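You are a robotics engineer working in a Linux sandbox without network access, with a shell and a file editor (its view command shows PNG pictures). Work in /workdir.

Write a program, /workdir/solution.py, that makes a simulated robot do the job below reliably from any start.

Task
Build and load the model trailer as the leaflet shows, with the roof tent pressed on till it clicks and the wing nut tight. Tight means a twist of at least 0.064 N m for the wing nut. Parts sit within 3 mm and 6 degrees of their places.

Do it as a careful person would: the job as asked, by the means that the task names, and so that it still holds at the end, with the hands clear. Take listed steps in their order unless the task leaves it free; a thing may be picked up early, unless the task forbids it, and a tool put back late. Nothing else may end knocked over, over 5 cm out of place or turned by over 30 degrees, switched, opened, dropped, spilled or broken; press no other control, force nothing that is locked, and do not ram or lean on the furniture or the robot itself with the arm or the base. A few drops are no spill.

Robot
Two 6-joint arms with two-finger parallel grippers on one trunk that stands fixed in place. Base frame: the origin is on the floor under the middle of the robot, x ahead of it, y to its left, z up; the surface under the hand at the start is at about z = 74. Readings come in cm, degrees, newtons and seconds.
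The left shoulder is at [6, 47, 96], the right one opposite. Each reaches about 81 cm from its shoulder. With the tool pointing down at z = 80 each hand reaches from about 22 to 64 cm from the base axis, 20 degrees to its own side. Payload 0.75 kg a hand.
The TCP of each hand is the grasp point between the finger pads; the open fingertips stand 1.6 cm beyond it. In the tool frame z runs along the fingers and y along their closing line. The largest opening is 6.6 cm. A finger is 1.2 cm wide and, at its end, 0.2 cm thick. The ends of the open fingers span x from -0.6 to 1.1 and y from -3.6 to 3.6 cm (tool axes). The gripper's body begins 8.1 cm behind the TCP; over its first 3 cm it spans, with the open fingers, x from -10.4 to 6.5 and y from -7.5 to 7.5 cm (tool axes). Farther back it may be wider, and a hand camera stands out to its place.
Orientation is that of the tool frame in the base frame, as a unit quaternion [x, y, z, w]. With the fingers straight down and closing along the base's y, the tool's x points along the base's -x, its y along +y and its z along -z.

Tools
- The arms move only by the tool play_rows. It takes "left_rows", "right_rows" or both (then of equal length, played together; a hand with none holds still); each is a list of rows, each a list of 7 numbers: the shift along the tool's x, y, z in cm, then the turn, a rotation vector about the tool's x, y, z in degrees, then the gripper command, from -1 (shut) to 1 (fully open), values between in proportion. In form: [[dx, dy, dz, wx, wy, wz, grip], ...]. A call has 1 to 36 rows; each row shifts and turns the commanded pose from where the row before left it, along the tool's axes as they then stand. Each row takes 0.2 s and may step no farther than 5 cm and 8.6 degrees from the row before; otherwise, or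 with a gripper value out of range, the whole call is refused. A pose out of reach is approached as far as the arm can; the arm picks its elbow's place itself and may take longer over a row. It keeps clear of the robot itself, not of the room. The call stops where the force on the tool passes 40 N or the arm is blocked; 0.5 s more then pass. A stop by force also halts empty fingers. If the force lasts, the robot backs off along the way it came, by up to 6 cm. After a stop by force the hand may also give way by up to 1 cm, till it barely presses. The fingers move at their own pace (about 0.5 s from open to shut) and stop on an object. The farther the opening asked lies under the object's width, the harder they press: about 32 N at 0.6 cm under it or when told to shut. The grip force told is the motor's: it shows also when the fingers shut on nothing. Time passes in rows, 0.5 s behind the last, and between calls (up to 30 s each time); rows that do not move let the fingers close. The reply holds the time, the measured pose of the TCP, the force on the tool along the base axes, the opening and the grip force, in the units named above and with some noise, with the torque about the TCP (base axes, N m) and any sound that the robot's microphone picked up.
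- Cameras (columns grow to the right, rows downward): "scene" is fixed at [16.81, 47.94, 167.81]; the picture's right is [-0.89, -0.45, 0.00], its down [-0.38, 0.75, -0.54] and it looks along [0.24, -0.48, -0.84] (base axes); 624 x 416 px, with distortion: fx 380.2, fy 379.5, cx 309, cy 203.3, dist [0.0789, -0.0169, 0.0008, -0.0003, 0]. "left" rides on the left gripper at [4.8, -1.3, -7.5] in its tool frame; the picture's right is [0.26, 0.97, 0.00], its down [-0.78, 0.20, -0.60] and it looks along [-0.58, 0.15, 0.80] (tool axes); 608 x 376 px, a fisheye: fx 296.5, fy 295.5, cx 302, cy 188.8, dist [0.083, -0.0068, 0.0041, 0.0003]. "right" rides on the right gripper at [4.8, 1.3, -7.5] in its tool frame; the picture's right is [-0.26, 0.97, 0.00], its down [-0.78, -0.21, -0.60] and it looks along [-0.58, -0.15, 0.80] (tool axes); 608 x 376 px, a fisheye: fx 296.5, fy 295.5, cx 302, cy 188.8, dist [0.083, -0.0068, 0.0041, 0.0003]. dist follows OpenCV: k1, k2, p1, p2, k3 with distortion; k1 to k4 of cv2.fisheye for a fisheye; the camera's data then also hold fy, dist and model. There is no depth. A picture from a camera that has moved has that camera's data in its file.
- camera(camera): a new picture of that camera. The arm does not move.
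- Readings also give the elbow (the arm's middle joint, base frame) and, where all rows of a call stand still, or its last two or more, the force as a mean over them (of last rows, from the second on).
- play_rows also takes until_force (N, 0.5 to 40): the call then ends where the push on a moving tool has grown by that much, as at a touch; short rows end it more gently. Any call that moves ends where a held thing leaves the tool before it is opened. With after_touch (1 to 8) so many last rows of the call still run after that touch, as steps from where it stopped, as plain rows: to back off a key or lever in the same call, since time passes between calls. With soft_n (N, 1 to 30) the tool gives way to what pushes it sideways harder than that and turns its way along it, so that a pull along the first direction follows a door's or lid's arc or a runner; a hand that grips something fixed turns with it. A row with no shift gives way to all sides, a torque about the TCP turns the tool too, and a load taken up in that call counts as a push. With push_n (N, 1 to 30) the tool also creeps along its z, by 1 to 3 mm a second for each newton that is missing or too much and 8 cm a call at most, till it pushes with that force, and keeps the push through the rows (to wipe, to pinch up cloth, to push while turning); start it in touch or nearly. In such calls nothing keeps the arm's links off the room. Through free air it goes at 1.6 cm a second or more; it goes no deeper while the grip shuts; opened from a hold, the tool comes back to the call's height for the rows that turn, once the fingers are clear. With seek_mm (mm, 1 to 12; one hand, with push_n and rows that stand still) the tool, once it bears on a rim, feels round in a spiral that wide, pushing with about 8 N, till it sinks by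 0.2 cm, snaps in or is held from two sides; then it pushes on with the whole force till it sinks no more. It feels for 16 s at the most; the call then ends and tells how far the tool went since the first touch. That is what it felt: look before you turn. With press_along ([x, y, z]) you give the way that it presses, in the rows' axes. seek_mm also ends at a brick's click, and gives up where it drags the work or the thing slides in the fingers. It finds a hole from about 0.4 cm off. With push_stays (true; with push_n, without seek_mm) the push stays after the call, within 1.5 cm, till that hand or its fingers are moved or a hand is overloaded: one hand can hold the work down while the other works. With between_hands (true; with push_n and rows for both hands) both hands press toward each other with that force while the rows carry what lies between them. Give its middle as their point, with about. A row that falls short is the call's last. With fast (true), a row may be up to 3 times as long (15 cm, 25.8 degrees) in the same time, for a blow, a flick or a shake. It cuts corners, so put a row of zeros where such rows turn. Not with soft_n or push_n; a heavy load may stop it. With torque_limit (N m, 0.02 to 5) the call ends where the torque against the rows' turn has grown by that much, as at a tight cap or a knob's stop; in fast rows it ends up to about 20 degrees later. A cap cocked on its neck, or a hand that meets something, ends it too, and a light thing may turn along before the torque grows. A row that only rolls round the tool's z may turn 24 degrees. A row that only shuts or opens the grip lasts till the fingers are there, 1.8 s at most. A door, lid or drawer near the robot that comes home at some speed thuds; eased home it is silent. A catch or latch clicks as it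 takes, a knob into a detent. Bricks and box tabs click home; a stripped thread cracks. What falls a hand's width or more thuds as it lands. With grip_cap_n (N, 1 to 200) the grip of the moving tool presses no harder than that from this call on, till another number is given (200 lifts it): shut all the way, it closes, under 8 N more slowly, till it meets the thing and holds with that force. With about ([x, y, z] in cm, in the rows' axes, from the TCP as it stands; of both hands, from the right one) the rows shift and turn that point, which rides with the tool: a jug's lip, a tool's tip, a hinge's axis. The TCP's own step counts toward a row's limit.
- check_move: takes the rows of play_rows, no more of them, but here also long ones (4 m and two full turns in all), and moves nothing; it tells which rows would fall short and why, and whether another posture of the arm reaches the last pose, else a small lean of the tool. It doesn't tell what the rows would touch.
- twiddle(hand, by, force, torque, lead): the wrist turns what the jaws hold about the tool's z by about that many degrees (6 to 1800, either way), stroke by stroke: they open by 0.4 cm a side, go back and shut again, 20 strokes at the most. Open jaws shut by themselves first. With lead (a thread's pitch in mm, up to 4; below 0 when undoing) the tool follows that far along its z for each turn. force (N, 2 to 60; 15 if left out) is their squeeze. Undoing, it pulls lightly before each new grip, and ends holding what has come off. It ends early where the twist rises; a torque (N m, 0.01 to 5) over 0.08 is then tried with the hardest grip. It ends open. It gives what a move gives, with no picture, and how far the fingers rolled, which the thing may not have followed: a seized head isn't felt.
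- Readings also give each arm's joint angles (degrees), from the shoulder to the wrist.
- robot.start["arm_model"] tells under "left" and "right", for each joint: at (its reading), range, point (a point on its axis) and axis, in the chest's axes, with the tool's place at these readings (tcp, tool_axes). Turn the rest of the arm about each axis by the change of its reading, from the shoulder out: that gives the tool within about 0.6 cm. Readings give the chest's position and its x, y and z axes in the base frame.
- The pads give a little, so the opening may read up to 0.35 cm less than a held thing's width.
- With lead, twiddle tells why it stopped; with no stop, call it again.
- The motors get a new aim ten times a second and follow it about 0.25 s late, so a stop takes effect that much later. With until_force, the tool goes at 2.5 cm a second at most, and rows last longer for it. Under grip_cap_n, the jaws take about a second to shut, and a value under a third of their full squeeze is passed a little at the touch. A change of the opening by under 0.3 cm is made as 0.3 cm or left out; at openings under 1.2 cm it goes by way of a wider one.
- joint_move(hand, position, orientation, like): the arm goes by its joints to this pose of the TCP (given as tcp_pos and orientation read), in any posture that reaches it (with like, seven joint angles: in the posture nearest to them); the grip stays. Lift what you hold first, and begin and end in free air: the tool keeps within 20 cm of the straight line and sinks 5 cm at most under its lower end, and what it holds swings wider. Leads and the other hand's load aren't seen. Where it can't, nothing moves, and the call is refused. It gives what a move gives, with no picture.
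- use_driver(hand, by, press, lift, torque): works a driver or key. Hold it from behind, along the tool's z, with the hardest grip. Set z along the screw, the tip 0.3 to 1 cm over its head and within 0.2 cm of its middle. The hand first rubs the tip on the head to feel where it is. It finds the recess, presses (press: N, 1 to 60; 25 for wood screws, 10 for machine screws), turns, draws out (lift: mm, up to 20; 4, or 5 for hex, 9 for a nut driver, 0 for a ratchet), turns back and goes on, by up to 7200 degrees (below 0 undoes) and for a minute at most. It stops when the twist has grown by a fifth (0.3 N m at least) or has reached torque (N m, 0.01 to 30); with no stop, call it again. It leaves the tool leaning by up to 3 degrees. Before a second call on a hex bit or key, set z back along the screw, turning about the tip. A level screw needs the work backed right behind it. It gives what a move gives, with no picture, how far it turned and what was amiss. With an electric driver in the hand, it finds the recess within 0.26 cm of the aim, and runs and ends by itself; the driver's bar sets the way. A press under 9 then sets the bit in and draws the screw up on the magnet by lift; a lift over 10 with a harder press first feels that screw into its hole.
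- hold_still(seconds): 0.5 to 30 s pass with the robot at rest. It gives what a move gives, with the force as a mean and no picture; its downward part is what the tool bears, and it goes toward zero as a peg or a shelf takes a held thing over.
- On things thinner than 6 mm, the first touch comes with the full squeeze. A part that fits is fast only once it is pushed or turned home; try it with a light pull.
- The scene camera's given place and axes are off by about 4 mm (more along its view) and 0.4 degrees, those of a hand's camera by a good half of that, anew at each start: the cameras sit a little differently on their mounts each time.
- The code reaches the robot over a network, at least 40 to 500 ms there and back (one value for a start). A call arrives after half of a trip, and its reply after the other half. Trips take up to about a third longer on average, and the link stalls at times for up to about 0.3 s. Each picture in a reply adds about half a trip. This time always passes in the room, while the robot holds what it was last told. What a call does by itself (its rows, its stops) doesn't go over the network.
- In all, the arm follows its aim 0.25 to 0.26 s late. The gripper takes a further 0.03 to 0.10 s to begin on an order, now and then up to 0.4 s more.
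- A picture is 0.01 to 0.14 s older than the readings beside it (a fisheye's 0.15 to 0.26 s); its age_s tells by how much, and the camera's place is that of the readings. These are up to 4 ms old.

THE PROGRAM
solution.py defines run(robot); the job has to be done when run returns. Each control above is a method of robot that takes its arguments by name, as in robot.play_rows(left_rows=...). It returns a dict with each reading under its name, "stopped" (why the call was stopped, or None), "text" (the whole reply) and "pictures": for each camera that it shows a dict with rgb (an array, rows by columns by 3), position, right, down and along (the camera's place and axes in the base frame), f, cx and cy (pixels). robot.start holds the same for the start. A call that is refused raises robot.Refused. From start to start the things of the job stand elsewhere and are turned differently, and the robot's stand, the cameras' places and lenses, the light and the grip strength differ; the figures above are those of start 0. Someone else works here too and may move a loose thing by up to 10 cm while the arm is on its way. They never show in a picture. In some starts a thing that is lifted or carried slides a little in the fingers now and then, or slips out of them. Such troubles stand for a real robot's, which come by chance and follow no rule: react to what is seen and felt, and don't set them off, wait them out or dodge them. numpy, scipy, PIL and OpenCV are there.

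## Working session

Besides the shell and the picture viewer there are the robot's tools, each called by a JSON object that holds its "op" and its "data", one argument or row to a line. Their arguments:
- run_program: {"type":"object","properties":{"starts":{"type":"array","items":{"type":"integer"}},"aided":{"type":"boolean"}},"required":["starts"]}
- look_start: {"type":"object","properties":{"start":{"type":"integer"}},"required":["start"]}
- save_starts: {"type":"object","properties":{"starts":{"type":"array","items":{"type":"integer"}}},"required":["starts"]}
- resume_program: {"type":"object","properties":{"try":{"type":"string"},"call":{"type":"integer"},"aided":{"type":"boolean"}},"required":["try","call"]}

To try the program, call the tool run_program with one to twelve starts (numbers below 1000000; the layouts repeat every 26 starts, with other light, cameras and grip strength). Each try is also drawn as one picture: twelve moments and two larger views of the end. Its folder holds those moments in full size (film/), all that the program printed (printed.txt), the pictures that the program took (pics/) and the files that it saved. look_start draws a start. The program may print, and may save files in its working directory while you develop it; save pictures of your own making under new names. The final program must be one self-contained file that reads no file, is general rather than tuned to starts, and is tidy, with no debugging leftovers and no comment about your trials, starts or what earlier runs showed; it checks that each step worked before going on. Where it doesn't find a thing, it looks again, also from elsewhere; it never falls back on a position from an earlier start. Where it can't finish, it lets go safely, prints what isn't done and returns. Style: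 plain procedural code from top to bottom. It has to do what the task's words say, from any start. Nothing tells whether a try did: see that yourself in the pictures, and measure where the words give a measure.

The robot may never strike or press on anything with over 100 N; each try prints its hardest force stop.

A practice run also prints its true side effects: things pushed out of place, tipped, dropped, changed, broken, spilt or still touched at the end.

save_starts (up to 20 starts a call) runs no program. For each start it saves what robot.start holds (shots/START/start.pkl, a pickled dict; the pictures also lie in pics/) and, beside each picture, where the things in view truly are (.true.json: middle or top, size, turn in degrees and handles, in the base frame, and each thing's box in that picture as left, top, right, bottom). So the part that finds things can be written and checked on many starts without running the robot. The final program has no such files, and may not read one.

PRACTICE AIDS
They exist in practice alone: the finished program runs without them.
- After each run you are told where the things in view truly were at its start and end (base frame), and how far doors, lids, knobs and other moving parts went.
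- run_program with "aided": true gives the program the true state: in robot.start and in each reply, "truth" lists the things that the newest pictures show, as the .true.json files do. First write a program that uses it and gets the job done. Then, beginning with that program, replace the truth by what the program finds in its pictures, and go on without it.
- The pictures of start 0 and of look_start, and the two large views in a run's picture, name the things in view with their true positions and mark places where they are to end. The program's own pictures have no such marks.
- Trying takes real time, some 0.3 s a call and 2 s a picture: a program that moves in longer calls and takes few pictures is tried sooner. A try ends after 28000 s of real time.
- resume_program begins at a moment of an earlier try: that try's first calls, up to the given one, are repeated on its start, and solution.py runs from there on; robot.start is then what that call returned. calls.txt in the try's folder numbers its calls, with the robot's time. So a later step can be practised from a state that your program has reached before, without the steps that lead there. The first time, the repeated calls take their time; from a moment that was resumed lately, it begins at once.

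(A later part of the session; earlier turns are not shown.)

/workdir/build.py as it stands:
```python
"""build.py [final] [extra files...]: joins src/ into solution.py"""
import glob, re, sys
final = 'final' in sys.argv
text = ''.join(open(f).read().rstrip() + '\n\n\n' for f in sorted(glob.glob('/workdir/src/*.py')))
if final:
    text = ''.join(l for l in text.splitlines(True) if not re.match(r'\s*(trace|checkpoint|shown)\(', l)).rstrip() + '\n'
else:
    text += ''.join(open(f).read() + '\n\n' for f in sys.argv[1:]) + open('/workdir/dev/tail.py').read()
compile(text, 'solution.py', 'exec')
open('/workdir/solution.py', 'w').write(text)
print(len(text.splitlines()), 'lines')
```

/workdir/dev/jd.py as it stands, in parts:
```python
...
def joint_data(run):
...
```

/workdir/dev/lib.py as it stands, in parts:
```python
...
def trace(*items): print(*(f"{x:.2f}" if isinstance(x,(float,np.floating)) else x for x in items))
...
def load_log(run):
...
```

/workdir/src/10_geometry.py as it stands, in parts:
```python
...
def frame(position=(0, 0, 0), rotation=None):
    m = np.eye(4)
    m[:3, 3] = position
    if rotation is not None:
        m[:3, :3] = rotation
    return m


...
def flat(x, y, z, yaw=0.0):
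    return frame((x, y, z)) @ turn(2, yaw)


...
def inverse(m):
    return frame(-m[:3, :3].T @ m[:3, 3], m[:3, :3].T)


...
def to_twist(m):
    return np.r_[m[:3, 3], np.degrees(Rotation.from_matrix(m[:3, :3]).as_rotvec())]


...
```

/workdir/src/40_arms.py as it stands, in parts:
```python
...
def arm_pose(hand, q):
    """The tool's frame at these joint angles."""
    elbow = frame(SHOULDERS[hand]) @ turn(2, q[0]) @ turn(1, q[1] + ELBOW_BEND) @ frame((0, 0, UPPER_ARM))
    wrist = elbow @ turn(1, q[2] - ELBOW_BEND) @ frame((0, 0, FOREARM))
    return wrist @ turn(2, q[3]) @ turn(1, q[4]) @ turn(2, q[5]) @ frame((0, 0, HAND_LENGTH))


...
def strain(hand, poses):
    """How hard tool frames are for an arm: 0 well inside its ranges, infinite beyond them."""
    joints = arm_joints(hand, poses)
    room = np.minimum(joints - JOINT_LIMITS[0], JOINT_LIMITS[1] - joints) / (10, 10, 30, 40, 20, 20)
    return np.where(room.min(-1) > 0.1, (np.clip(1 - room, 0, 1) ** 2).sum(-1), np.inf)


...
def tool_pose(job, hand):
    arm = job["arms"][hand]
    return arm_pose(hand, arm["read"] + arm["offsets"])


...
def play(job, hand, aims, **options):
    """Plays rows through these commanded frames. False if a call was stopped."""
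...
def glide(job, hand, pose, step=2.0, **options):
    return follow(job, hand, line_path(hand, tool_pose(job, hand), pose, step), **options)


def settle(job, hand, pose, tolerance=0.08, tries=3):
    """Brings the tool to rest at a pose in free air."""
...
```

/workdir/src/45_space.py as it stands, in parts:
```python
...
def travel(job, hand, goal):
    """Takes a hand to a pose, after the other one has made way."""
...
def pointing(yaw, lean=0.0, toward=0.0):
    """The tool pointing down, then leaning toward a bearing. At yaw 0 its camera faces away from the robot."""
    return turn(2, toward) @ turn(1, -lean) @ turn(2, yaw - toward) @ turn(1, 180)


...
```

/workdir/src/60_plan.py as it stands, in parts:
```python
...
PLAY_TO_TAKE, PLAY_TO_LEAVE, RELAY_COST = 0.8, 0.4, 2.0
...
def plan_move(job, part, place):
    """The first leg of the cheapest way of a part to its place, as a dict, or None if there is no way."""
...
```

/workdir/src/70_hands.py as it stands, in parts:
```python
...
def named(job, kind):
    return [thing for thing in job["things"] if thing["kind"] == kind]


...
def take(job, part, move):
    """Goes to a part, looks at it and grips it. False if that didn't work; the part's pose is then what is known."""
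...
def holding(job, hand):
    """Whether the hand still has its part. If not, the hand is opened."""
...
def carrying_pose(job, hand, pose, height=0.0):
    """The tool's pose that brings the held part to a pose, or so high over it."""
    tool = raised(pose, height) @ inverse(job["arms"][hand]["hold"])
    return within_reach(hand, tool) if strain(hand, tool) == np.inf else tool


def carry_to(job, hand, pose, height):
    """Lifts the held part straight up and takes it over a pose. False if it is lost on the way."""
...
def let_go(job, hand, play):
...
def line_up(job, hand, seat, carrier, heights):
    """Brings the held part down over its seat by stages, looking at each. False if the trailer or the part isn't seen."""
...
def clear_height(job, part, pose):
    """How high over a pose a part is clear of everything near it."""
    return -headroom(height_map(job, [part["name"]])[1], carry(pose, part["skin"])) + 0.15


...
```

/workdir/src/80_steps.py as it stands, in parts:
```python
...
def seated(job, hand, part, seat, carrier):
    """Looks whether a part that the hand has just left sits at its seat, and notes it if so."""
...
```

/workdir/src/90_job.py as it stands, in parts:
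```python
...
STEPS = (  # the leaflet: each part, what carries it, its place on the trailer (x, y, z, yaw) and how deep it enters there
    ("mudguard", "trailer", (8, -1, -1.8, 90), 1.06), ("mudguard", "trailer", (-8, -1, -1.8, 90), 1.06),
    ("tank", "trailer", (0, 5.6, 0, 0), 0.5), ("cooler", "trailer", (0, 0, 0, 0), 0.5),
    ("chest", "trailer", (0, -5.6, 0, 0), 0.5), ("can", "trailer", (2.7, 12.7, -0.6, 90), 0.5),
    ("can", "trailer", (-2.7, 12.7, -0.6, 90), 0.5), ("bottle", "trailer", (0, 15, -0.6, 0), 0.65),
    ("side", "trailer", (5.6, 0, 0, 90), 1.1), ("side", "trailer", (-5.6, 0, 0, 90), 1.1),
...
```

View /workdir/v/a.png

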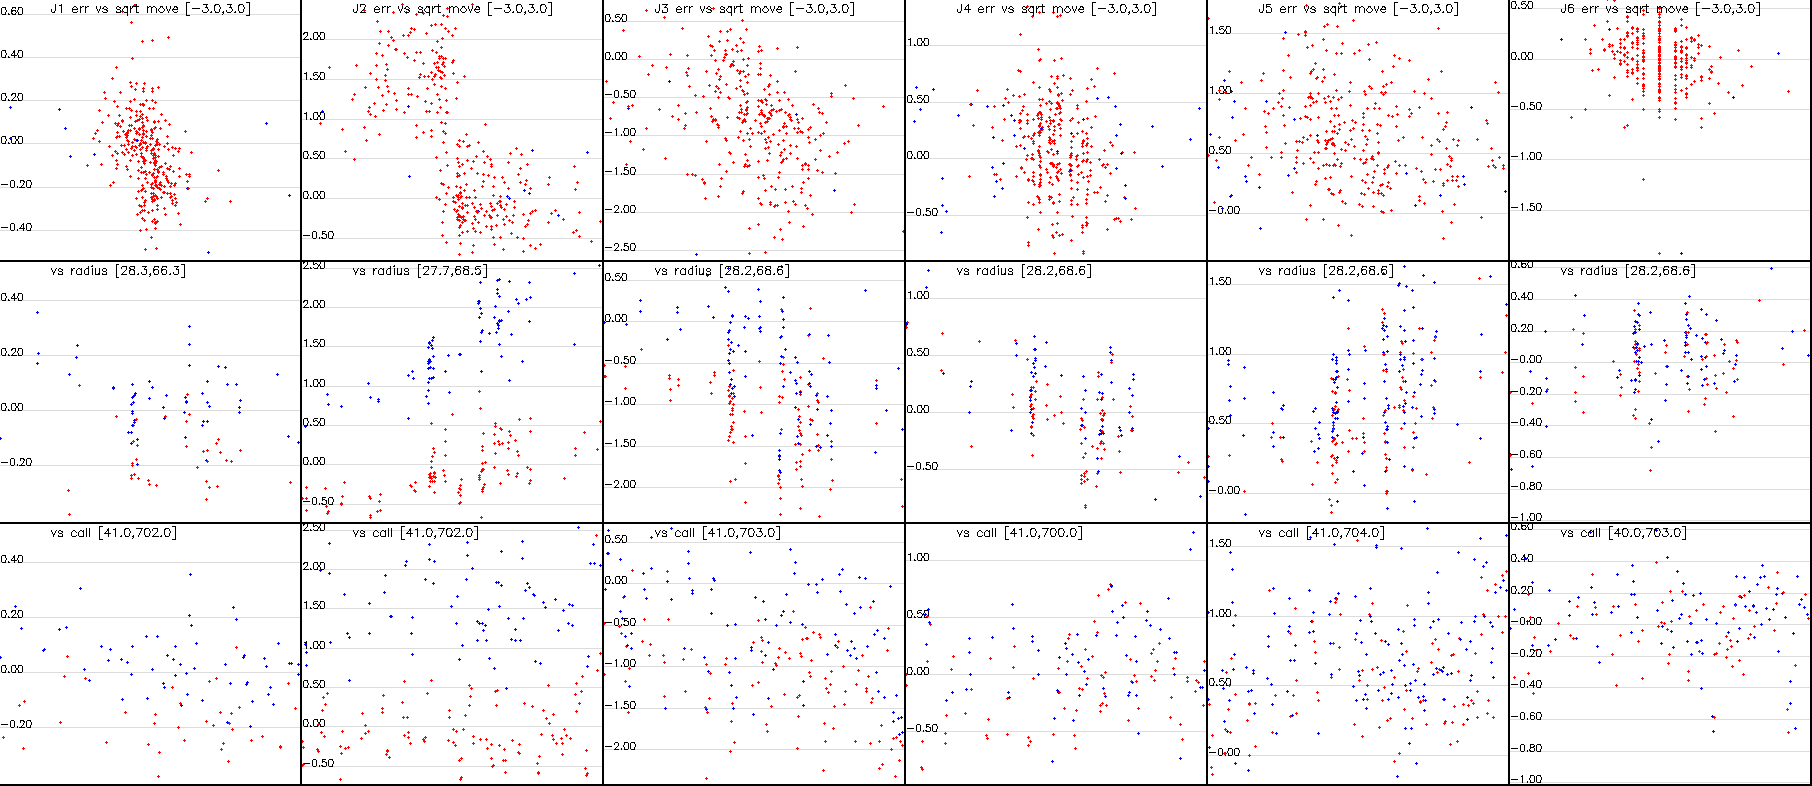

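```bash
cd /workdir/dev; cat > jd2.py <<'EOF'
from jd import *
import sys
D=joint_data(sys.argv[1]);a,b=int(sys.argv[2]),int(sys.argv[3])
for e in D:
    if a<=e['n']<=b: print(e['n'],e['hand'][0],len(e['T'])-1,f"{e['dt']:.1f}",'cmd',(e['T'][-1]-e['T'][0]),'moved',e['q']-e['q0'],'err',e['q']-e['T'][-1],'F',e['force'])
EOF
python3 jd2.py 013_start7 418 452 | sed -e 's/\[ /[/g'
```

```text
418 r 16 4.0 cmd [-19.98 -21.15  28.78  -1.84  -6.48 -21.32] moved [-19.87 -23.07  28.8   -1.59  -6.31 -21.  ] err [0.02  0.1  -1.01 -0.08  0.8   0.46] F [-2.1 -1.5  1.7]
420 r 3 2.0 cmd [-0.    1.15  0.91 -0.62 -1.97  0.  ] moved [-0.07  0.84  0.96 -0.19 -2.3  -0.4 ] err [-0.05 -0.21 -0.96  0.35  0.47  0.06] F [0.  0.6 2.8]
421 r 3 1.3 cmd [0.18  0.28 -0.75 -0.37  0.7   0.11] moved [-0.02  0.37 -0.07 -0.61  0.44 -0.1 ] err [-0.25 -0.12 -0.28  0.11  0.2  -0.14] F [-5.4 -4.7  0.6]
423 r 3 2.0 cmd [0.04 -0.    0.    0.   -0.68  0.04] moved [0.23  0.13 -0.23 -0.29 -0.14  0.4 ] err [-0.05  0.01 -0.51 -0.18  0.74  0.21] F [-1.4 -2.   0.2]
424 r 3 1.3 cmd [-0.29 -0.    0.64  0.21 -0.1  -0.35] moved [-0.19  0.02  0.16  0.27 -0.26 -0.3 ] err [0.05  0.03 -0.99 -0.12  0.58  0.26] F [1.4 1.9 0.5]
425 r 3 1.3 cmd [-0.   -0.    0.    0.    0.41 -0.  ] moved [0.   0.03 0.05 0.   0.65 0.  ] err [0.05  0.06 -0.94 -0.12  0.82  0.26] F [-3.4 -2.6  0.5]
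426 r 7 2.2 cmd [-0.    1.5   0.9   0.   -3.02  0.  ] moved [0.25  0.75  0.78  0.12 -3.   -0.4 ] err [0.3  -0.69 -1.07  0.    0.85 -0.14] F [-1.4  0.   8.3]
428 r 5 2.3 cmd [-0.34 -3.63  0.18  0.91  1.38  0.  ] moved [-0.65 -1.6   0.35  0.98  0.94  0.  ] err [-0.01  1.34 -0.9   0.08  0.4  -0.14] F [7.3  4.  -3. ]
430 r 3 2.0 cmd [-0.58 -0.    0.67  1.41 -1.53 -1.63] moved [-0.48 -0.25  0.78  1.21 -1.34 -1.3 ] err [0.09  1.09 -0.79 -0.13  0.6   0.19] F [6.9  5.4 -1.8]
431 r 7 2.2 cmd [-0.    2.85  0.72  0.   -2.1   0.  ] moved [-0.06  0.57  0.23  0.01 -1.57 -0.1 ] err [0.03 -1.19 -1.28 -0.11  1.13  0.09] F [-2.3 -1.1 18.3]
433 r 4 2.3 cmd [0.21 -3.13 -1.4  -0.31  2.85  0.  ] moved [0.02 -0.63 -0.5   0.01  2.21 -0.2 ] err [-0.15  1.31 -0.38  0.21  0.49 -0.11] F [-1.  -0.9 -4.2]
435 r 3 2.0 cmd [0.23  1.73  0.   -0.13 -0.54  0.54] moved [0.18  0.25 -0.04 -0.31 -0.21  0.3 ] err [-0.2  -0.17 -0.42  0.03  0.82 -0.35] F [-4.3 -4.1  0.7]
436 r 2 1.2 cmd [0.06 -0.    0.    0.   -0.    0.24] moved [-0.01  0.08 -0.03  0.2   0.01  0.3 ] err [-0.27 -0.08 -0.46  0.23  0.83 -0.3 ] F [-3.6 -3.3  0.1]
437 r 7 2.1 cmd [0.07  1.55  1.23  0.   -2.39  0.  ] moved [0.08  0.48  0.27 -0.31 -2.01  0.2 ] err [-0.26 -1.16 -1.42 -0.08  1.21 -0.1 ] F [-1.1 -1.4 19. ]
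439 r 4 2.3 cmd [0.21 -3.21 -1.37 -0.47  2.85  0.45] moved [0.36 -0.74 -0.28 -0.48  1.89  0.6 ] err [-0.11  1.31 -0.33 -0.09  0.25  0.05] F [1.2  1.7 -5.5]
441 r 3 2.1 cmd [-0.58 -0.13  1.34  0.43 -1.17 -0.76] moved [-0.43 -0.04  0.34  0.49 -0.63 -0.8 ] err [0.03  1.4  -1.34 -0.03  0.79  0.01] F [6.4  4.9 -2.2]
442 r 3 1.3 cmd [-0.05 -0.09  0.32 -0.28 -0.   -0.  ] moved [-0.2  -0.28  0.83 -0.   -0.39 -0.2 ] err [-0.12  1.22 -0.83  0.25  0.4  -0.19] F [7.3  5.  -2. ]
443 r 3 1.3 cmd [0.26  1.49 -0.76 -0.08  0.33  0.  ] moved [0.01 -0.03 -0.01 -0.2   0.    0.2 ] err [-0.36 -0.3  -0.08  0.13  0.07  0.01] F [-2.6 -1.8  0.7]
444 r 7 2.1 cmd [0.07  1.63  1.16  0.3  -2.44 -0.14] moved [0.11  0.62 -0.    0.   -1.41  0.  ] err [-0.32 -1.3  -1.24 -0.16  1.1   0.15] F [-2.2 -3.2 18.9]
446 r 4 2.2 cmd [-0.   -3.04 -1.61 -0.    3.16 -0.23] moved [0.09 -0.45 -0.49  0.1   2.33 -0.2 ] err [-0.23  1.28 -0.13 -0.06  0.27  0.19] F [0.5  0.1 -4.5]
448 r 3 1.9 cmd [0.21 -0.    0.73  0.   -0.76  0.  ] moved [0.19 -0.19  0.08 -0.   -0.42  0.  ] err [-0.24  1.1  -0.78 -0.06  0.61  0.19] F [6.9  4.8 -1.5]
449 r 3 1.4 cmd [-0.23  1.53  0.    0.   -0.    0.  ] moved [0.02  0.27  0.04 -0.03 -0.16  0.  ] err [0.01 -0.16 -0.74 -0.09  0.45  0.19] F [-0.4  0.   1.7]
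450 r 2 1.1 cmd [-0.07 -0.    0.    0.   -0.    0.  ] moved [0.03  0.02  0.02 -0.09  0.    0.  ] err [0.11 -0.14 -0.72 -0.18  0.45  0.19] F [0.9 1.  1.9]
451 r 6 1.9 cmd [-0.09  1.47  0.86  0.06 -2.39  0.  ] moved [-0.01  1.34  0.68  0.09 -2.33  0.1 ] err [0.18 -0.28 -0.9  -0.15  0.51  0.29] F [1.8 2.9 2.8]
```

```bash
cd /workdir/dev; cat > jd3.py <<'EOF'
from jd import *
D=[e for r in ('013_start7','013_start2','013_start8') for e in joint_data(r)]
still=[e for e in D if np.abs(e['T']-e['T'][0]).max()<1e-3 and e['force'][2]<8]
print('still calls',len(still),'moved rms',np.sqrt(np.mean([(e['q']-e['q0'])**2 for e in still],0)),'median abs',np.median([abs(e['q']-e['q0']) for e in still],0))
for j in range(6):
    m=[e for e in D if np.abs(e['T'][:,j]-e['T'][0,j]).max()<1e-3 and np.abs(e['T']-e['T'][0]).max()>.05 and e['force'][2]<8]
    v=np.array([e['q'][j]-e['q0'][j] for e in m]);print('J',j+1,len(m),'rms',v.std().round(3),'pct',np.percentile(v,(5,25,50,75,95)))
# consecutive small moves in the same sense: change of error
for j in range(6):
    v=[];w=[]
    for a,b in zip(D,D[1:]):
        if a['hand']==b['hand'] and b['n']-a['n']<=2 and max(a['force'][2],b['force'][2])<7 and len(b['T'])<9:
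            ma,mb=a['q'][j]-a['q0'][j],b['T'][-1,j]-b['T'][0,j]
            if ma*mb>0 and abs(ma)>.4 and abs(mb)>.4 and len(a['T'])<9: v.append(b['q'][j]-b['q0'][j]-mb);w.append(len(b['T']))
    print('same sense J',j+1,len(v),np.mean(v).round(3),np.std(v).round(3))
d,L=load_log('013_start7')
for n in (423,424,425): print(L[n][1],L[n][2]['right_joint angles'],L[n][2]['right_tcp_pos'],L[n][2]['right_orientation'])
EOF
python3 jd3.py
```

```text
still calls 128 moved rms [0.08 0.17 0.18 0.14 0.21 0.21] median abs [0.01 0.04 0.05 0.09 0.1  0.  ]
J 1 88 rms 0.086 pct [-0.13 -0.03 -0.01  0.02  0.16]
J 2 60 rms 0.177 pct [-0.24 -0.03  0.02  0.05  0.4 ]
J 3 47 rms 0.225 pct [-0.2  -0.03  0.02  0.1   0.38]
J 4 132 rms 0.242 pct [-0.29 -0.08 -0.    0.02  0.25]
J 5 38 rms 0.291 pct [-0.48 -0.23  0.01  0.1   0.34]
J 6 168 rms 0.227 pct [-0.3 -0.1  0.   0.1  0.3]
same sense J 1 11 -0.054 0.167
same sense J 2 101 -0.001 0.276
same sense J 3 58 -0.045 0.589
same sense J 4 12 -0.075 0.311
same sense J 5 96 0.045 0.355
same sense J 6 10 -0.054 0.337
{'right_rows': [[-0.07753227779373617, -0.1077222881540294, -0.00044105007491168635, 0.30906749668833067, -0.22244892325342763, 3.103689212882579e-14, -1.0], [-0.08343346393858653, -0.06719503759749301, -0.000975069758581526, 0.23999770718178637, -0.1719971072504358, 0.008143538852552647, -1.0], [0.0, 7.105427357601002e-15, -1.4210854715202004e-14, -1.0384892232895635e-16, 8.848709382289843e-17, 1.902328176230734e-16, -1.0]]} [39.0, 27.8, 0.0, 90.8, -1.8, 62.7, -54.0] [41.44, -18.96, 85.47] [0.73, -0.683, 0.012, 0.013]
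{'right_rows': [[0.23799268301811694, 0.12402472043991963, 0.1853674908560663, -0.2770785112122359, 0.30138689381727934, -0.05596958840613045, -1.0], [0.08666441819037374, 0.07517810384119628, 0.11480780926927991, -0.27979273778873354, -0.14471180063780786, 0.07537969804332166, -1.0], [-3.552713678800501e-15, 0.0, 0.0, 1.904115478252238e-16, 2.314502154494132e-16, -2.618414114976694e-16, -1.0]]} [38.9, 27.8, 0.0, 90.9, -1.5, 62.4, -54.3] [41.47, -19.02, 85.38] [0.73, -0.683, 0.01, 0.011]
{'right_rows': [[0.061370437261061284, 0.08622609429993844, -0.0002804543957211081, -0.24739180844661626, 0.17607829256832447, 2.511196923432651e-14, -1.0], [0.020987423316299214, 0.02948754518868668, -3.2798906715925114e-05, -0.08460254444013883, 0.0602148942016147, -7.795605135830753e-16, -1.0], [3.552713678800501e-15, 0.0, 0.0, 4.088918489146322e-17, -2.0408232580337908e-16, 5.798288262764332e-16, -1.0]]} [38.9, 27.8, 0.0, 91.0, -1.5, 63.1, -54.3] [41.27, -19.18, 85.34] [0.73, -0.683, 0.009, 0.017]
```

```bash
cd /workdir/dev; cat > jd4.py <<'EOF'
from jd import *
D=joint_data('013_start7');k=0
for a,e in zip(D,D[1:]):
    if np.abs(e['T']-e['T'][0]).max()<1e-3 and e['grip']<5 and a['grip']<5 and k<30:
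        k+=1;print(e['n'],e['hand'][0],f"{e['dt']:.1f}",'before',a['q']-a['q0'],'moved',e['q']-e['q0'],'tcp',arm_pose(e['hand'],e['q'])[:3,3]-arm_pose(e['hand'],e['q0'])[:3,3])
EOF
python3 jd4.py | sed -e 's/  */ /g'; cat x_fine.py | head -40
```

```text
40 r 2.0 before [ 31.53 50.96 -44.47 -0.68 -5.02 30.9 ] moved [ 0. 0.08 -0.12 -0.1 -0.13 0.2 ] tcp [ 0.09 0.04 -0.01]
51 r 1.7 before [-0.14 -6.96 -4.57 -0.12 11.34 -1.9 ] moved [-0.07 -0.16 -0.27 -0.09 0.27 -0.1 ] tcp [ 0.11 -0.01 0.26]
56 l 1.9 before [-13.58 37.24 -12.38 -0.94 -24.21 86.3 ] moved [-0.08 0.05 -0.08 0.11 -0.17 0. ] tcp [ 0.08 -0.06 -0. ]
70 l 1.8 before [-0.24 -3.99 -2.68 -0.01 6.07 0.2 ] moved [ 0.01 -0.03 -0.03 0. 0.13 0. ] tcp [0. 0.03 0.04]
74 r 2.0 before [ 55.69 60.12 -52.4 -1.51 -6.12 -33.3 ] moved [-0.02 0.03 -0.01 -0.01 -0.33 -0.1 ] tcp [ 0.06 0.1 -0.03]
103 r 1.3 before [ 0.02 -2.09 -5.88 -0.03 8.02 0. ] moved [-0. -0.87 0.76 -0.1 -1.06 -0.1 ] tcp [0.18 0.06 0.45]
108 l 1.8 before [-18.8 25.85 6.54 1.6 -30.9 -12.6 ] moved [-0.02 0.23 0.26 0.09 -0.2 -0.1 ] tcp [-0.14 0.09 -0.22]
122 l 1.7 before [-0.03 -4.31 -2.11 -0.01 5.89 0.2 ] moved [-0. -0.02 0. 0. 0.01 0. ] tcp [ 0. -0. 0.02]
126 r 1.7 before [ 54.77 59.89 -50.64 -1.13 -7.32 -34.9 ] moved [ 0.01 0.17 -0.3 -0.1 0.01 -0.4 ] tcp [ 0.07 0.1 -0.01]
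148 r 1.8 before [-0.02 -4.55 -3.18 -0.01 7.64 0.3 ] moved [-0. -0.01 -0.05 -0.1 0.1 0. ] tcp [ 0.02 -0.03 0.03]
153 l 1.8 before [ -8.12 67.18 -61.32 -14.2 -24.51 35.1 ] moved [ 0. 0.28 -0.5 -0. 0.11 0.2 ] tcp [ 0.13 -0.05 -0.01]
168 l 2.2 before [-2.63 -5.47 1.68 -1.3 4.41 0.1 ] moved [ 0. -0.01 0.01 -0. 0.01 -0.1 ] tcp [ 0. 0.01 -0. ]
172 r 1.5 before [ 47.44 67.41 -67.09 -5.13 -1.89 -130.8 ] moved [ 0. 0. -0.01 0. -0.01 -0.2 ] tcp [-0. 0.01 0. ]
192 r 1.8 before [ 0.51 -2.66 -4.43 0. 7.31 -0.3 ] moved [ 0.01 0. -0.03 0.1 -0.27 0. ] tcp [0.05 0.11 0.01]
197 l 1.9 before [-23.3 65.62 -61.86 10.61 -9.63 153.5 ] moved [-0.04 0.09 -0.12 0.19 -0.01 0. ] tcp [ 0.05 -0.01 -0.02]
213 l 1.6 before [-0.25 -1.4 -6.83 -0.12 8.07 0.5 ] moved [ 0. -0.05 0.04 -0. -0.09 0. ] tcp [ 0.01 -0.02 0.02]
217 r 1.6 before [ 54.59 60.63 -51.74 -1.09 -7.08 54.9 ] moved [-0.01 0.02 -0.06 -0. -0.02 0. ] tcp [0.02 0.03 0.01]
239 r 1.1 before [-0.22 -3. -4.1 0.09 7.2 -0.2 ] moved [-0. -0.02 -0.07 -0. 0.03 0. ] tcp [0.02 0.01 0.05]
244 l 1.8 before [-30.94 67.22 -62.79 16.77 -17.51 142.2 ] moved [ 0.01 0.06 -0.12 0.2 -0.44 0.3 ] tcp [ 0.18 -0.1 0.05]
260 l 2.2 before [-1.79 -5.59 1.21 -0.89 4.43 0.3 ] moved [ 0. -0.02 0.06 -0.01 -0.15 0. ] tcp [ 0. -0.02 -0.01]
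264 r 1.6 before [ 47.13 68.19 -67.45 -5.14 -1.62 -131.5 ] moved [ 0.01 0.27 -0.5 0.2 0.01 0. ] tcp [ 0.02 0.18 -0.02]
286 r 1.3 before [-0.42 -2.14 -5.25 -0.07 7.46 0. ] moved [-0.04 -0.48 -0.04 -0.02 -0.24 0.2 ] tcp [0.15 0.03 0.41]
291 l 1.9 before [-33.97 33. -8.58 1.71 -23.78 32.7 ] moved [-0.07 0.11 -0.24 0.07 -0.03 0. ] tcp [ 0.09 -0.13 0.03]
305 l 1.8 before [-0.04 -3.88 -2.78 -0.02 6.51 0. ] moved [ 0.01 -0.04 0. 0. 0.07 0. ] tcp [-0. 0.02 0.03]
309 r 1.9 before [ 59.91 55.19 -42.91 -11.3 -13.14 -115. ] moved [ 0. 0.06 -0.07 0.01 -0.1 -0.2 ] tcp [ 0.01 0.06 -0.02]
334 r 1.3 before [-0.39 -2.03 -4.63 -0.2 6.69 0.3 ] moved [-0.02 -0. -0.47 -0.21 0.24 0.3 ] tcp [ 0.12 -0.02 0.25]
339 l 1.8 before [-13.21 75.4 -77.2 5.69 27.4 24.1 ] moved [-0.01 0.05 -0.1 0.2 -0.03 -0.1 ] tcp [ 0.06 0.04 -0.01]
359 l 2.2 before [ 1.4 -7.62 6.22 -0.27 1.17 1.2 ] moved [-0.01 -0.06 0.05 0.3 0.08 0. ] tcp [ 0.03 0.09 -0. ]
364 r 1.8 before [ 54.36 63.88 -55.33 -4.82 -31.41 -3.9 ] moved [ 0.01 0.03 -0.1 -0.3 -0.21 0.2 ] tcp [0.1 0.08 0.07]
385 r 2.6 before [ 0.66 -5.97 1.83 0.12 4.14 -0.1 ] moved [ 0.04 -0.05 0.11 -0.11 -0.21 0. ] tcp [-0. 0.03 0.01]
SLACK = np.array([0.09, 0.75, 0.25, 0.1, 0.17, 0.1])
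LEAST = np.array([0.04, 0.12, 0.1, 0.1, 0.1, 0.15])


def follow(job, hand, path, free=True, gain=0.8, least=LEAST, **options):
    arm = job["arms"][hand]
    at, targets, moved = arm["read"], [], np.zeros(6, bool)
    target = arm_joints(hand, arm["aim"])
    for joints in path:
        step = joints - arm["offsets"] - at
        going = (np.abs(step) > least) | (moved & (step * arm["sense"] > 0))
        turned = going & (step * arm["sense"] < 0)
        arm["sense"] = np.where(turned, -arm["sense"], arm["sense"])
        if turned.any() and not targets:
            targets.append(np.where(turned, at - arm["bias"] + arm["sense"] * SLACK, target))
        at, moved = np.where(going, at + step, at), moved | going
        target = np.where(going, at - arm["bias"] + arm["sense"] * SLACK, target)
        targets.append(target)
    done = play(job, hand, [arm_pose(hand, joints) for joints in targets + targets[-1:]], **options)
    if done and free:
        arm["bias"] += np.where(moved, gain * np.clip(arm["read"] - at, -1.5, 1.5), 0)
    return done


def run(robot):
    job = {"robot": robot, "reply": robot.start, "arms": {h: new_arm(robot.start, h) for h in HANDS}}
    random = np.random.default_rng(1)
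    for arm in job["arms"].values():
        arm["sense"], arm["bias"] = np.ones(6), np.array([0, 0.4, 0, 0, 0.1, 0])
    hand = "right"
    arm = job["arms"][hand]
    point = np.array([0, 0, 4.0])
    def err(pose):
        now = tool_pose(job, hand)
        return np.r_[carry(now, point) - carry(pose, point), np.degrees(Rotation.from_matrix(now[:3, :3] @ pose[:3, :3].T).as_rotvec())]
    def redistribute(pose):
        q = arm["read"] + arm["offsets"]
        now = tool_pose(job, hand)
        J = np.array([np.r_[carry(arm_pose(hand, q + s), point) - carry(now, point), np.degrees(Rotation.from_matrix(arm_pose(hand, q + s)[:3, :3] @ now[:3, :3].T).as_rotvec())] for s in 0.01 * np.eye(6)]).T / 0.01
        W = 1 / np.array([0.04, 0.04, 0.15, 0.5, 0.5, 0.3])
```

```bash
cd /workdir; cat > dev/x_ins.py <<'EOF'
def build(job, first):
    random = np.random.default_rng(int(job["board"]["pose"][0, 3] * 1000))
    robot, hand = job["robot"], "right"
    arm = job["arms"][hand]
    travel(job, hand, frame((36, -8, 92)) @ pointing(0))
    rows = []
    for _ in range(70):
        pose = frame((random.uniform(21, 31), random.uniform(-14, 12), random.uniform(76, 90))) @ pointing(random.uniform(-150, 150), random.uniform(0, 45), random.uniform(-90, 90))
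        if strain(hand, pose) == np.inf:
            continue
        try:
            text = robot.check_move(right_rows=[[*map(float, to_twist(inverse(arm["aim"]) @ pose)), 1.0]])["text"]
        except robot.Refused as error:
            text = "REFUSED " + str(error)
        rows.append((pose, text))
    _pickle.dump(rows, open("body.pkl", "wb"))
    trailer = job["trailer"]
    for kind, carrier, place, depth in (STEPS[9], STEPS[13]):
        part = named(job, kind)[0]
        move = plan_move(job, part, trailer["pose"] @ flat(*place))
        hand, seat = move["hand"], inverse(trailer["pose"]) @ move["goal"]
        arm = job["arms"][hand]
        trace("MOVE", kind, hand, move["cost"])
        if not take(job, part, move):
            continue
        clear = max(depth + 0.45, clear_height(job, part, trailer["pose"] @ seat))
        carry_to(job, hand, trailer["pose"] @ seat, clear + 1.5)
        line_up(job, hand, seat, carrier, [clear + 1.5, depth + 0.45])
        for trial in range(10):
            true = trailer["pose"] @ seat
            angle = random.uniform(0, 6.28)
            aim = true @ frame(0.3 * (trial % 2) * np.array((np.cos(angle), np.sin(angle), 0)))
            now = lambda: to_twist(inverse(true) @ tool_pose(job, hand) @ arm["hold"])
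            settle(job, hand, carrying_pose(job, hand, aim, depth + 0.25), 0.08)
            trace("T", trial, "ready", now())
            glide(job, hand, carrying_pose(job, hand, aim, depth - 0.4), 0.3, free=False)
            trace("T", trial, "touch", now(), job["reply"][hand + "_wrist_force"])
            t = job["reply"]["time"]
            if now()[2] > depth - 0.3:
                play(job, hand, [arm["aim"]] * 2, push_n=8, seek_mm=5, press_along=[float(v) for v in -tool_pose(job, hand)[2, :3]])
                trace("T", trial, "SEEK", now(), job["reply"][hand + "_wrist_force"], job["reply"]["time"] - t, job["reply"]["text"].split("\n")[-1])
                arm["aim"] = arm_pose(hand, arm["read"])
                play(job, hand, [arm["aim"]] * 2)
                trace("T", trial, "still", now(), job["reply"][hand + "_wrist_force"])
            else:
                glide(job, hand, carrying_pose(job, hand, true, -0.1), 0.35, free=False)
                trace("T", trial, "down", now(), job["reply"][hand + "_wrist_force"])
            if trial == 9:
                break
            glide(job, hand, carrying_pose(job, hand, true, depth + 0.6), 0.5, free=False)
            trace("T", trial, "lifted", now())
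            if not line_up(job, hand, seat, carrier, [depth + 0.6]):
                break
        if holding(job, hand):
            let_go(job, hand, PLAY_TO_LEAVE)
            seated(job, hand, part, seat, carrier)
EOF
python3 build.py dev/x_ins.py
```

```text
2010 lines
```

{"op": "run_program", "data": {
  "starts": [2,7,14,18]
}}

```text
start 2: the program ran to its end; ended at 466 s after 229 calls; force stops 0; side effects: none; picture: runs/014_start2/film.png
truly, at the start (base frame, cm): model water tank middle [66.5, 32.2, 75.9], turned -159.0 degrees; model cool box middle [57.0, 27.7, 76.6], turned -90.0 degrees; model tool chest middle [57.0, 20.4, 76.4], turned -90.0 degrees; model gas bottle middle [30.0, 23.3, 77.1], turned 99.0 degrees; model fuel can middle [32.1, 41.8, 76.2], turned 117.0 degrees; model mudguard middle [41.5, 32.7, 76.0], turned -90.0 degrees; long side panel middle [33.5, 9.2, 77.0], turned -90.0 degrees; short end panel middle [38.0, -29.3, 77.0], turned -90.0 degrees; rack hoop middle [47.8, -27.3, 79.8], turned -90.0 degrees; model fuel can middle [49.0, 28.9, 77.1], turned -90.0 degrees; model mudguard middle [31.7, 33.0, 75.6], turned -2.0 degrees; long side panel middle [33.5, -11.8, 77.0], turned -90.0 degrees; short end panel middle [33.0, -29.3, 77.0], turned -90.0 degrees; rack hoop middle [43.0, -27.3, 79.8], turned -90.0 degrees; roof rack middle [56.5, -30.8, 77.6], turned -90.0 degrees; trailer spare wheel middle [40.5, 22.7, 76.1], turned -90.0 degrees
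truly, at the end (base frame, cm): model water tank middle [66.5, 32.2, 75.9], turned -159.0 degrees; model cool box middle [57.0, 27.7, 76.6], turned -90.0 degrees; model tool chest middle [57.0, 20.4, 76.4], turned -90.0 degrees; model gas bottle middle [30.0, 23.3, 77.1], turned 99.0 degrees; model fuel can middle [32.1, 41.8, 76.2], turned 117.0 degrees; model mudguard middle [41.5, 32.7, 76.0], turned -90.0 degrees; long side panel middle [33.5, 9.2, 77.0], turned -90.0 degrees; short end panel middle [38.0, -29.3, 77.0], turned -90.0 degrees; rack hoop middle [47.8, -27.3, 79.8], turned -90.0 degrees; model fuel can middle [49.0, 28.9, 77.1], turned -90.0 degrees; model mudguard middle [31.7, 33.0, 75.6], turned -2.0 degrees; long side panel middle [42.8, -11.4, 81.9], turned -82.0 degrees; short end panel middle [33.0, -29.3, 77.0], turned -90.0 degrees; rack hoop middle [38.6, -20.4, 82.0], turned -11.0 degrees; roof rack middle [56.5, -30.8, 77.6], turned -90.0 degrees; trailer spare wheel middle [40.5, 22.7, 76.1], turned -90.0 degrees
began 07:00:10
ended 07:14:00 calls 229 real 830 in robot 771 cpu 47

start 7: the program ran to its end; ended at 363 s after 186 calls; force stops 0; side effects: none; picture: runs/014_start7/film.png
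truly, at the start (base frame, cm): model water tank middle [65.2, 21.0, 76.5], turned 52.0 degrees; model cool box middle [57.0, 17.7, 76.6], turned -90.0 degrees; model tool chest middle [57.0, 10.4, 76.4], turned -90.0 degrees; model gas bottle middle [34.5, 11.7, 77.1], turned -11.0 degrees; model fuel can middle [32.6, 20.9, 77.1], turned 114.0 degrees; model mudguard middle [41.7, 30.4, 75.6], turned 81.0 degrees; long side panel middle [33.5, -0.8, 77.0], turned -90.0 degrees; short end panel middle [38.0, -39.3, 77.0], turned -90.0 degrees; rack hoop middle [47.8, -37.3, 79.8], turned -90.0 degrees; model fuel can middle [48.6, 31.1, 76.2], turned 146.0 degrees; model mudguard middle [32.5, 31.9, 75.1], turned -7.0 degrees; long side panel middle [33.5, -21.8, 77.0], turned -90.0 degrees; short end panel middle [33.0, -39.3, 77.0], turned -90.0 degrees; rack hoop middle [43.0, -37.3, 79.8], turned -90.0 degrees; roof rack middle [56.5, -40.8, 77.6], turned -90.0 degrees; trailer spare wheel middle [40.5, 12.7, 76.1], turned -90.0 degrees
truly, at the end (base frame, cm): model water tank middle [65.2, 21.0, 76.5], turned 52.0 degrees; model cool box middle [57.0, 17.7, 76.6], turned -90.0 degrees; model tool chest middle [57.0, 10.4, 76.4], turned -90.0 degrees; model gas bottle middle [34.5, 11.7, 77.1], turned -11.0 degrees; model fuel can middle [32.6, 20.9, 77.1], turned 114.0 degrees; model mudguard middle [41.7, 30.4, 75.6], turned 81.0 degrees; long side panel middle [33.5, -0.8, 77.0], turned -90.0 degrees; short end panel middle [38.0, -39.3, 77.0], turned -90.0 degrees; rack hoop middle [47.8, -37.3, 79.8], turned -90.0 degrees; model fuel can middle [48.6, 31.1, 76.2], turned 146.0 degrees; model mudguard middle [32.5, 31.9, 75.1], turned -7.0 degrees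; long side panel middle [43.7, -18.9, 81.9], turned -85.0 degrees; short end panel middle [33.0, -39.3, 77.0], turned -90.0 degrees; rack hoop middle [43.0, -37.3, 79.8], turned -90.0 degrees; roof rack middle [56.5, -40.8, 77.6], turned -90.0 degrees; trailer spare wheel middle [40.5, 12.7, 76.1], turned -90.0 degrees
began 07:00:09
ended 07:10:17 calls 186 real 608 in robot 547 cpu 47

start 14: the program ran to its end; ended at 502 s after 266 calls; force stops 0; side effects: none; picture: runs/014_start14/film.png
truly, at the start (base frame, cm): model water tank middle [57.0, 30.2, 76.8], turned -90.0 degrees; model cool box middle [64.6, 25.5, 76.3], turned 123.0 degrees; model tool chest middle [57.0, 15.4, 76.4], turned -90.0 degrees; model gas bottle middle [49.0, 18.2, 77.1], turned -90.0 degrees; model fuel can middle [29.6, 36.0, 76.7], turned 89.0 degrees; model mudguard middle [41.5, 27.7, 76.0], turned -90.0 degrees; long side panel middle [33.5, 4.2, 77.0], turned -90.0 degrees; short end panel middle [38.0, -34.3, 77.0], turned -90.0 degrees; rack hoop middle [47.8, -32.3, 79.8], turned -90.0 degrees; model fuel can middle [48.8, 36.8, 76.2], turned 178.0 degrees; model mudguard middle [34.5, 27.7, 76.0], turned -90.0 degrees; long side panel middle [33.5, -16.8, 77.0], turned -90.0 degrees; short end panel middle [33.0, -34.3, 77.0], turned -90.0 degrees; rack hoop middle [43.0, -32.3, 79.8], turned -90.0 degrees; roof rack middle [56.5, -35.8, 77.6], turned -90.0 degrees; trailer spare wheel middle [40.5, 17.7, 76.1], turned -90.0 degrees
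truly, at the end (base frame, cm): model water tank middle [57.0, 30.2, 76.8], turned -90.0 degrees; model cool box middle [64.6, 25.5, 76.3], turned 123.0 degrees; model tool chest middle [57.0, 15.4, 76.4], turned -90.0 degrees; model gas bottle middle [49.0, 18.2, 77.1], turned -90.0 degrees; model fuel can middle [29.6, 36.0, 76.7], turned 89.0 degrees; model mudguard middle [41.5, 27.7, 76.0], turned -90.0 degrees; long side panel middle [33.5, 4.2, 77.0], turned -90.0 degrees; short end panel middle [38.0, -34.3, 77.0], turned -90.0 degrees; rack hoop middle [48.0, -32.4, 79.8], turned -90.0 degrees; model fuel can middle [48.8, 36.8, 76.2], turned 178.0 degrees; model mudguard middle [34.5, 27.7, 76.0], turned -90.0 degrees; long side panel middle [43.6, -17.6, 81.7], turned -70.0 degrees; short end panel middle [33.0, -34.3, 77.0], turned -90.0 degrees; rack hoop middle [32.6, -18.0, 77.0], turned 107.0 degrees; roof rack middle [57.4, -34.8, 77.6], turned -79.0 degrees; trailer spare wheel middle [40.5, 17.7, 76.1], turned -90.0 degrees
began 07:00:09
ended 07:15:00 calls 266 real 891 in robot 826 cpu 50

start 18: the program ran to its end; ended at 476 s after 238 calls; force stops 0; side effects: none; picture: runs/014_start18/film.png
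truly, at the start (base frame, cm): model water tank middle [62.0, 25.2, 76.8], turned -90.0 degrees; model cool box middle [71.8, 20.8, 75.7], turned 151.0 degrees; model tool chest middle [62.0, 10.4, 76.4], turned -90.0 degrees; model gas bottle middle [45.6, 32.0, 76.2], turned -44.0 degrees; model fuel can middle [51.6, 29.1, 77.1], turned 42.0 degrees; model mudguard middle [46.5, 22.7, 76.0], turned -90.0 degrees; long side panel middle [38.5, -0.8, 77.0], turned -90.0 degrees; short end panel middle [43.0, -39.3, 77.0], turned -90.0 degrees; rack hoop middle [52.8, -37.3, 79.8], turned -90.0 degrees; model fuel can middle [54.0, 18.9, 77.1], turned -90.0 degrees; model mudguard middle [36.7, 21.7, 75.6], turned 156.0 degrees; long side panel middle [38.5, -21.8, 77.0], turned -90.0 degrees; short end panel middle [38.0, -39.3, 77.0], turned -90.0 degrees; rack hoop middle [48.0, -37.3, 79.8], turned -90.0 degrees; roof rack middle [61.5, -40.8, 77.6], turned -90.0 degrees; trailer spare wheel middle [45.5, 12.7, 76.1], turned -90.0 degrees
truly, at the end (base frame, cm): model water tank middle [62.0, 25.2, 76.8], turned -90.0 degrees; model cool box middle [71.8, 20.8, 75.7], turned 151.0 degrees; model tool chest middle [62.0, 10.4, 76.4], turned -90.0 degrees; model gas bottle middle [45.6, 32.0, 76.2], turned -44.0 degrees; model fuel can middle [51.6, 29.1, 77.1], turned 42.0 degrees; model mudguard middle [46.5, 22.7, 76.0], turned -90.0 degrees; long side panel middle [38.5, -0.8, 77.0], turned -90.0 degrees; short end panel middle [43.0, -39.3, 77.0], turned -90.0 degrees; rack hoop middle [52.8, -37.3, 79.8], turned -90.0 degrees; model fuel can middle [54.0, 18.9, 77.1], turned -90.0 degrees; model mudguard middle [36.7, 21.7, 75.6], turned 156.0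 degrees; long side panel middle [49.7, -17.5, 82.6], turned -91.0 degrees; short end panel middle [38.0, -39.3, 77.0], turned -90.0 degrees; rack hoop middle [54.3, -27.3, 85.8], turned -3.0 degrees; roof rack middle [61.5, -40.8, 77.6], turned -90.0 degrees; trailer spare wheel middle [45.5, 12.7, 76.1], turned -90.0 degrees
began 07:00:11
ended 07:13:09 calls 238 real 779 in robot 715 cpu 50
```

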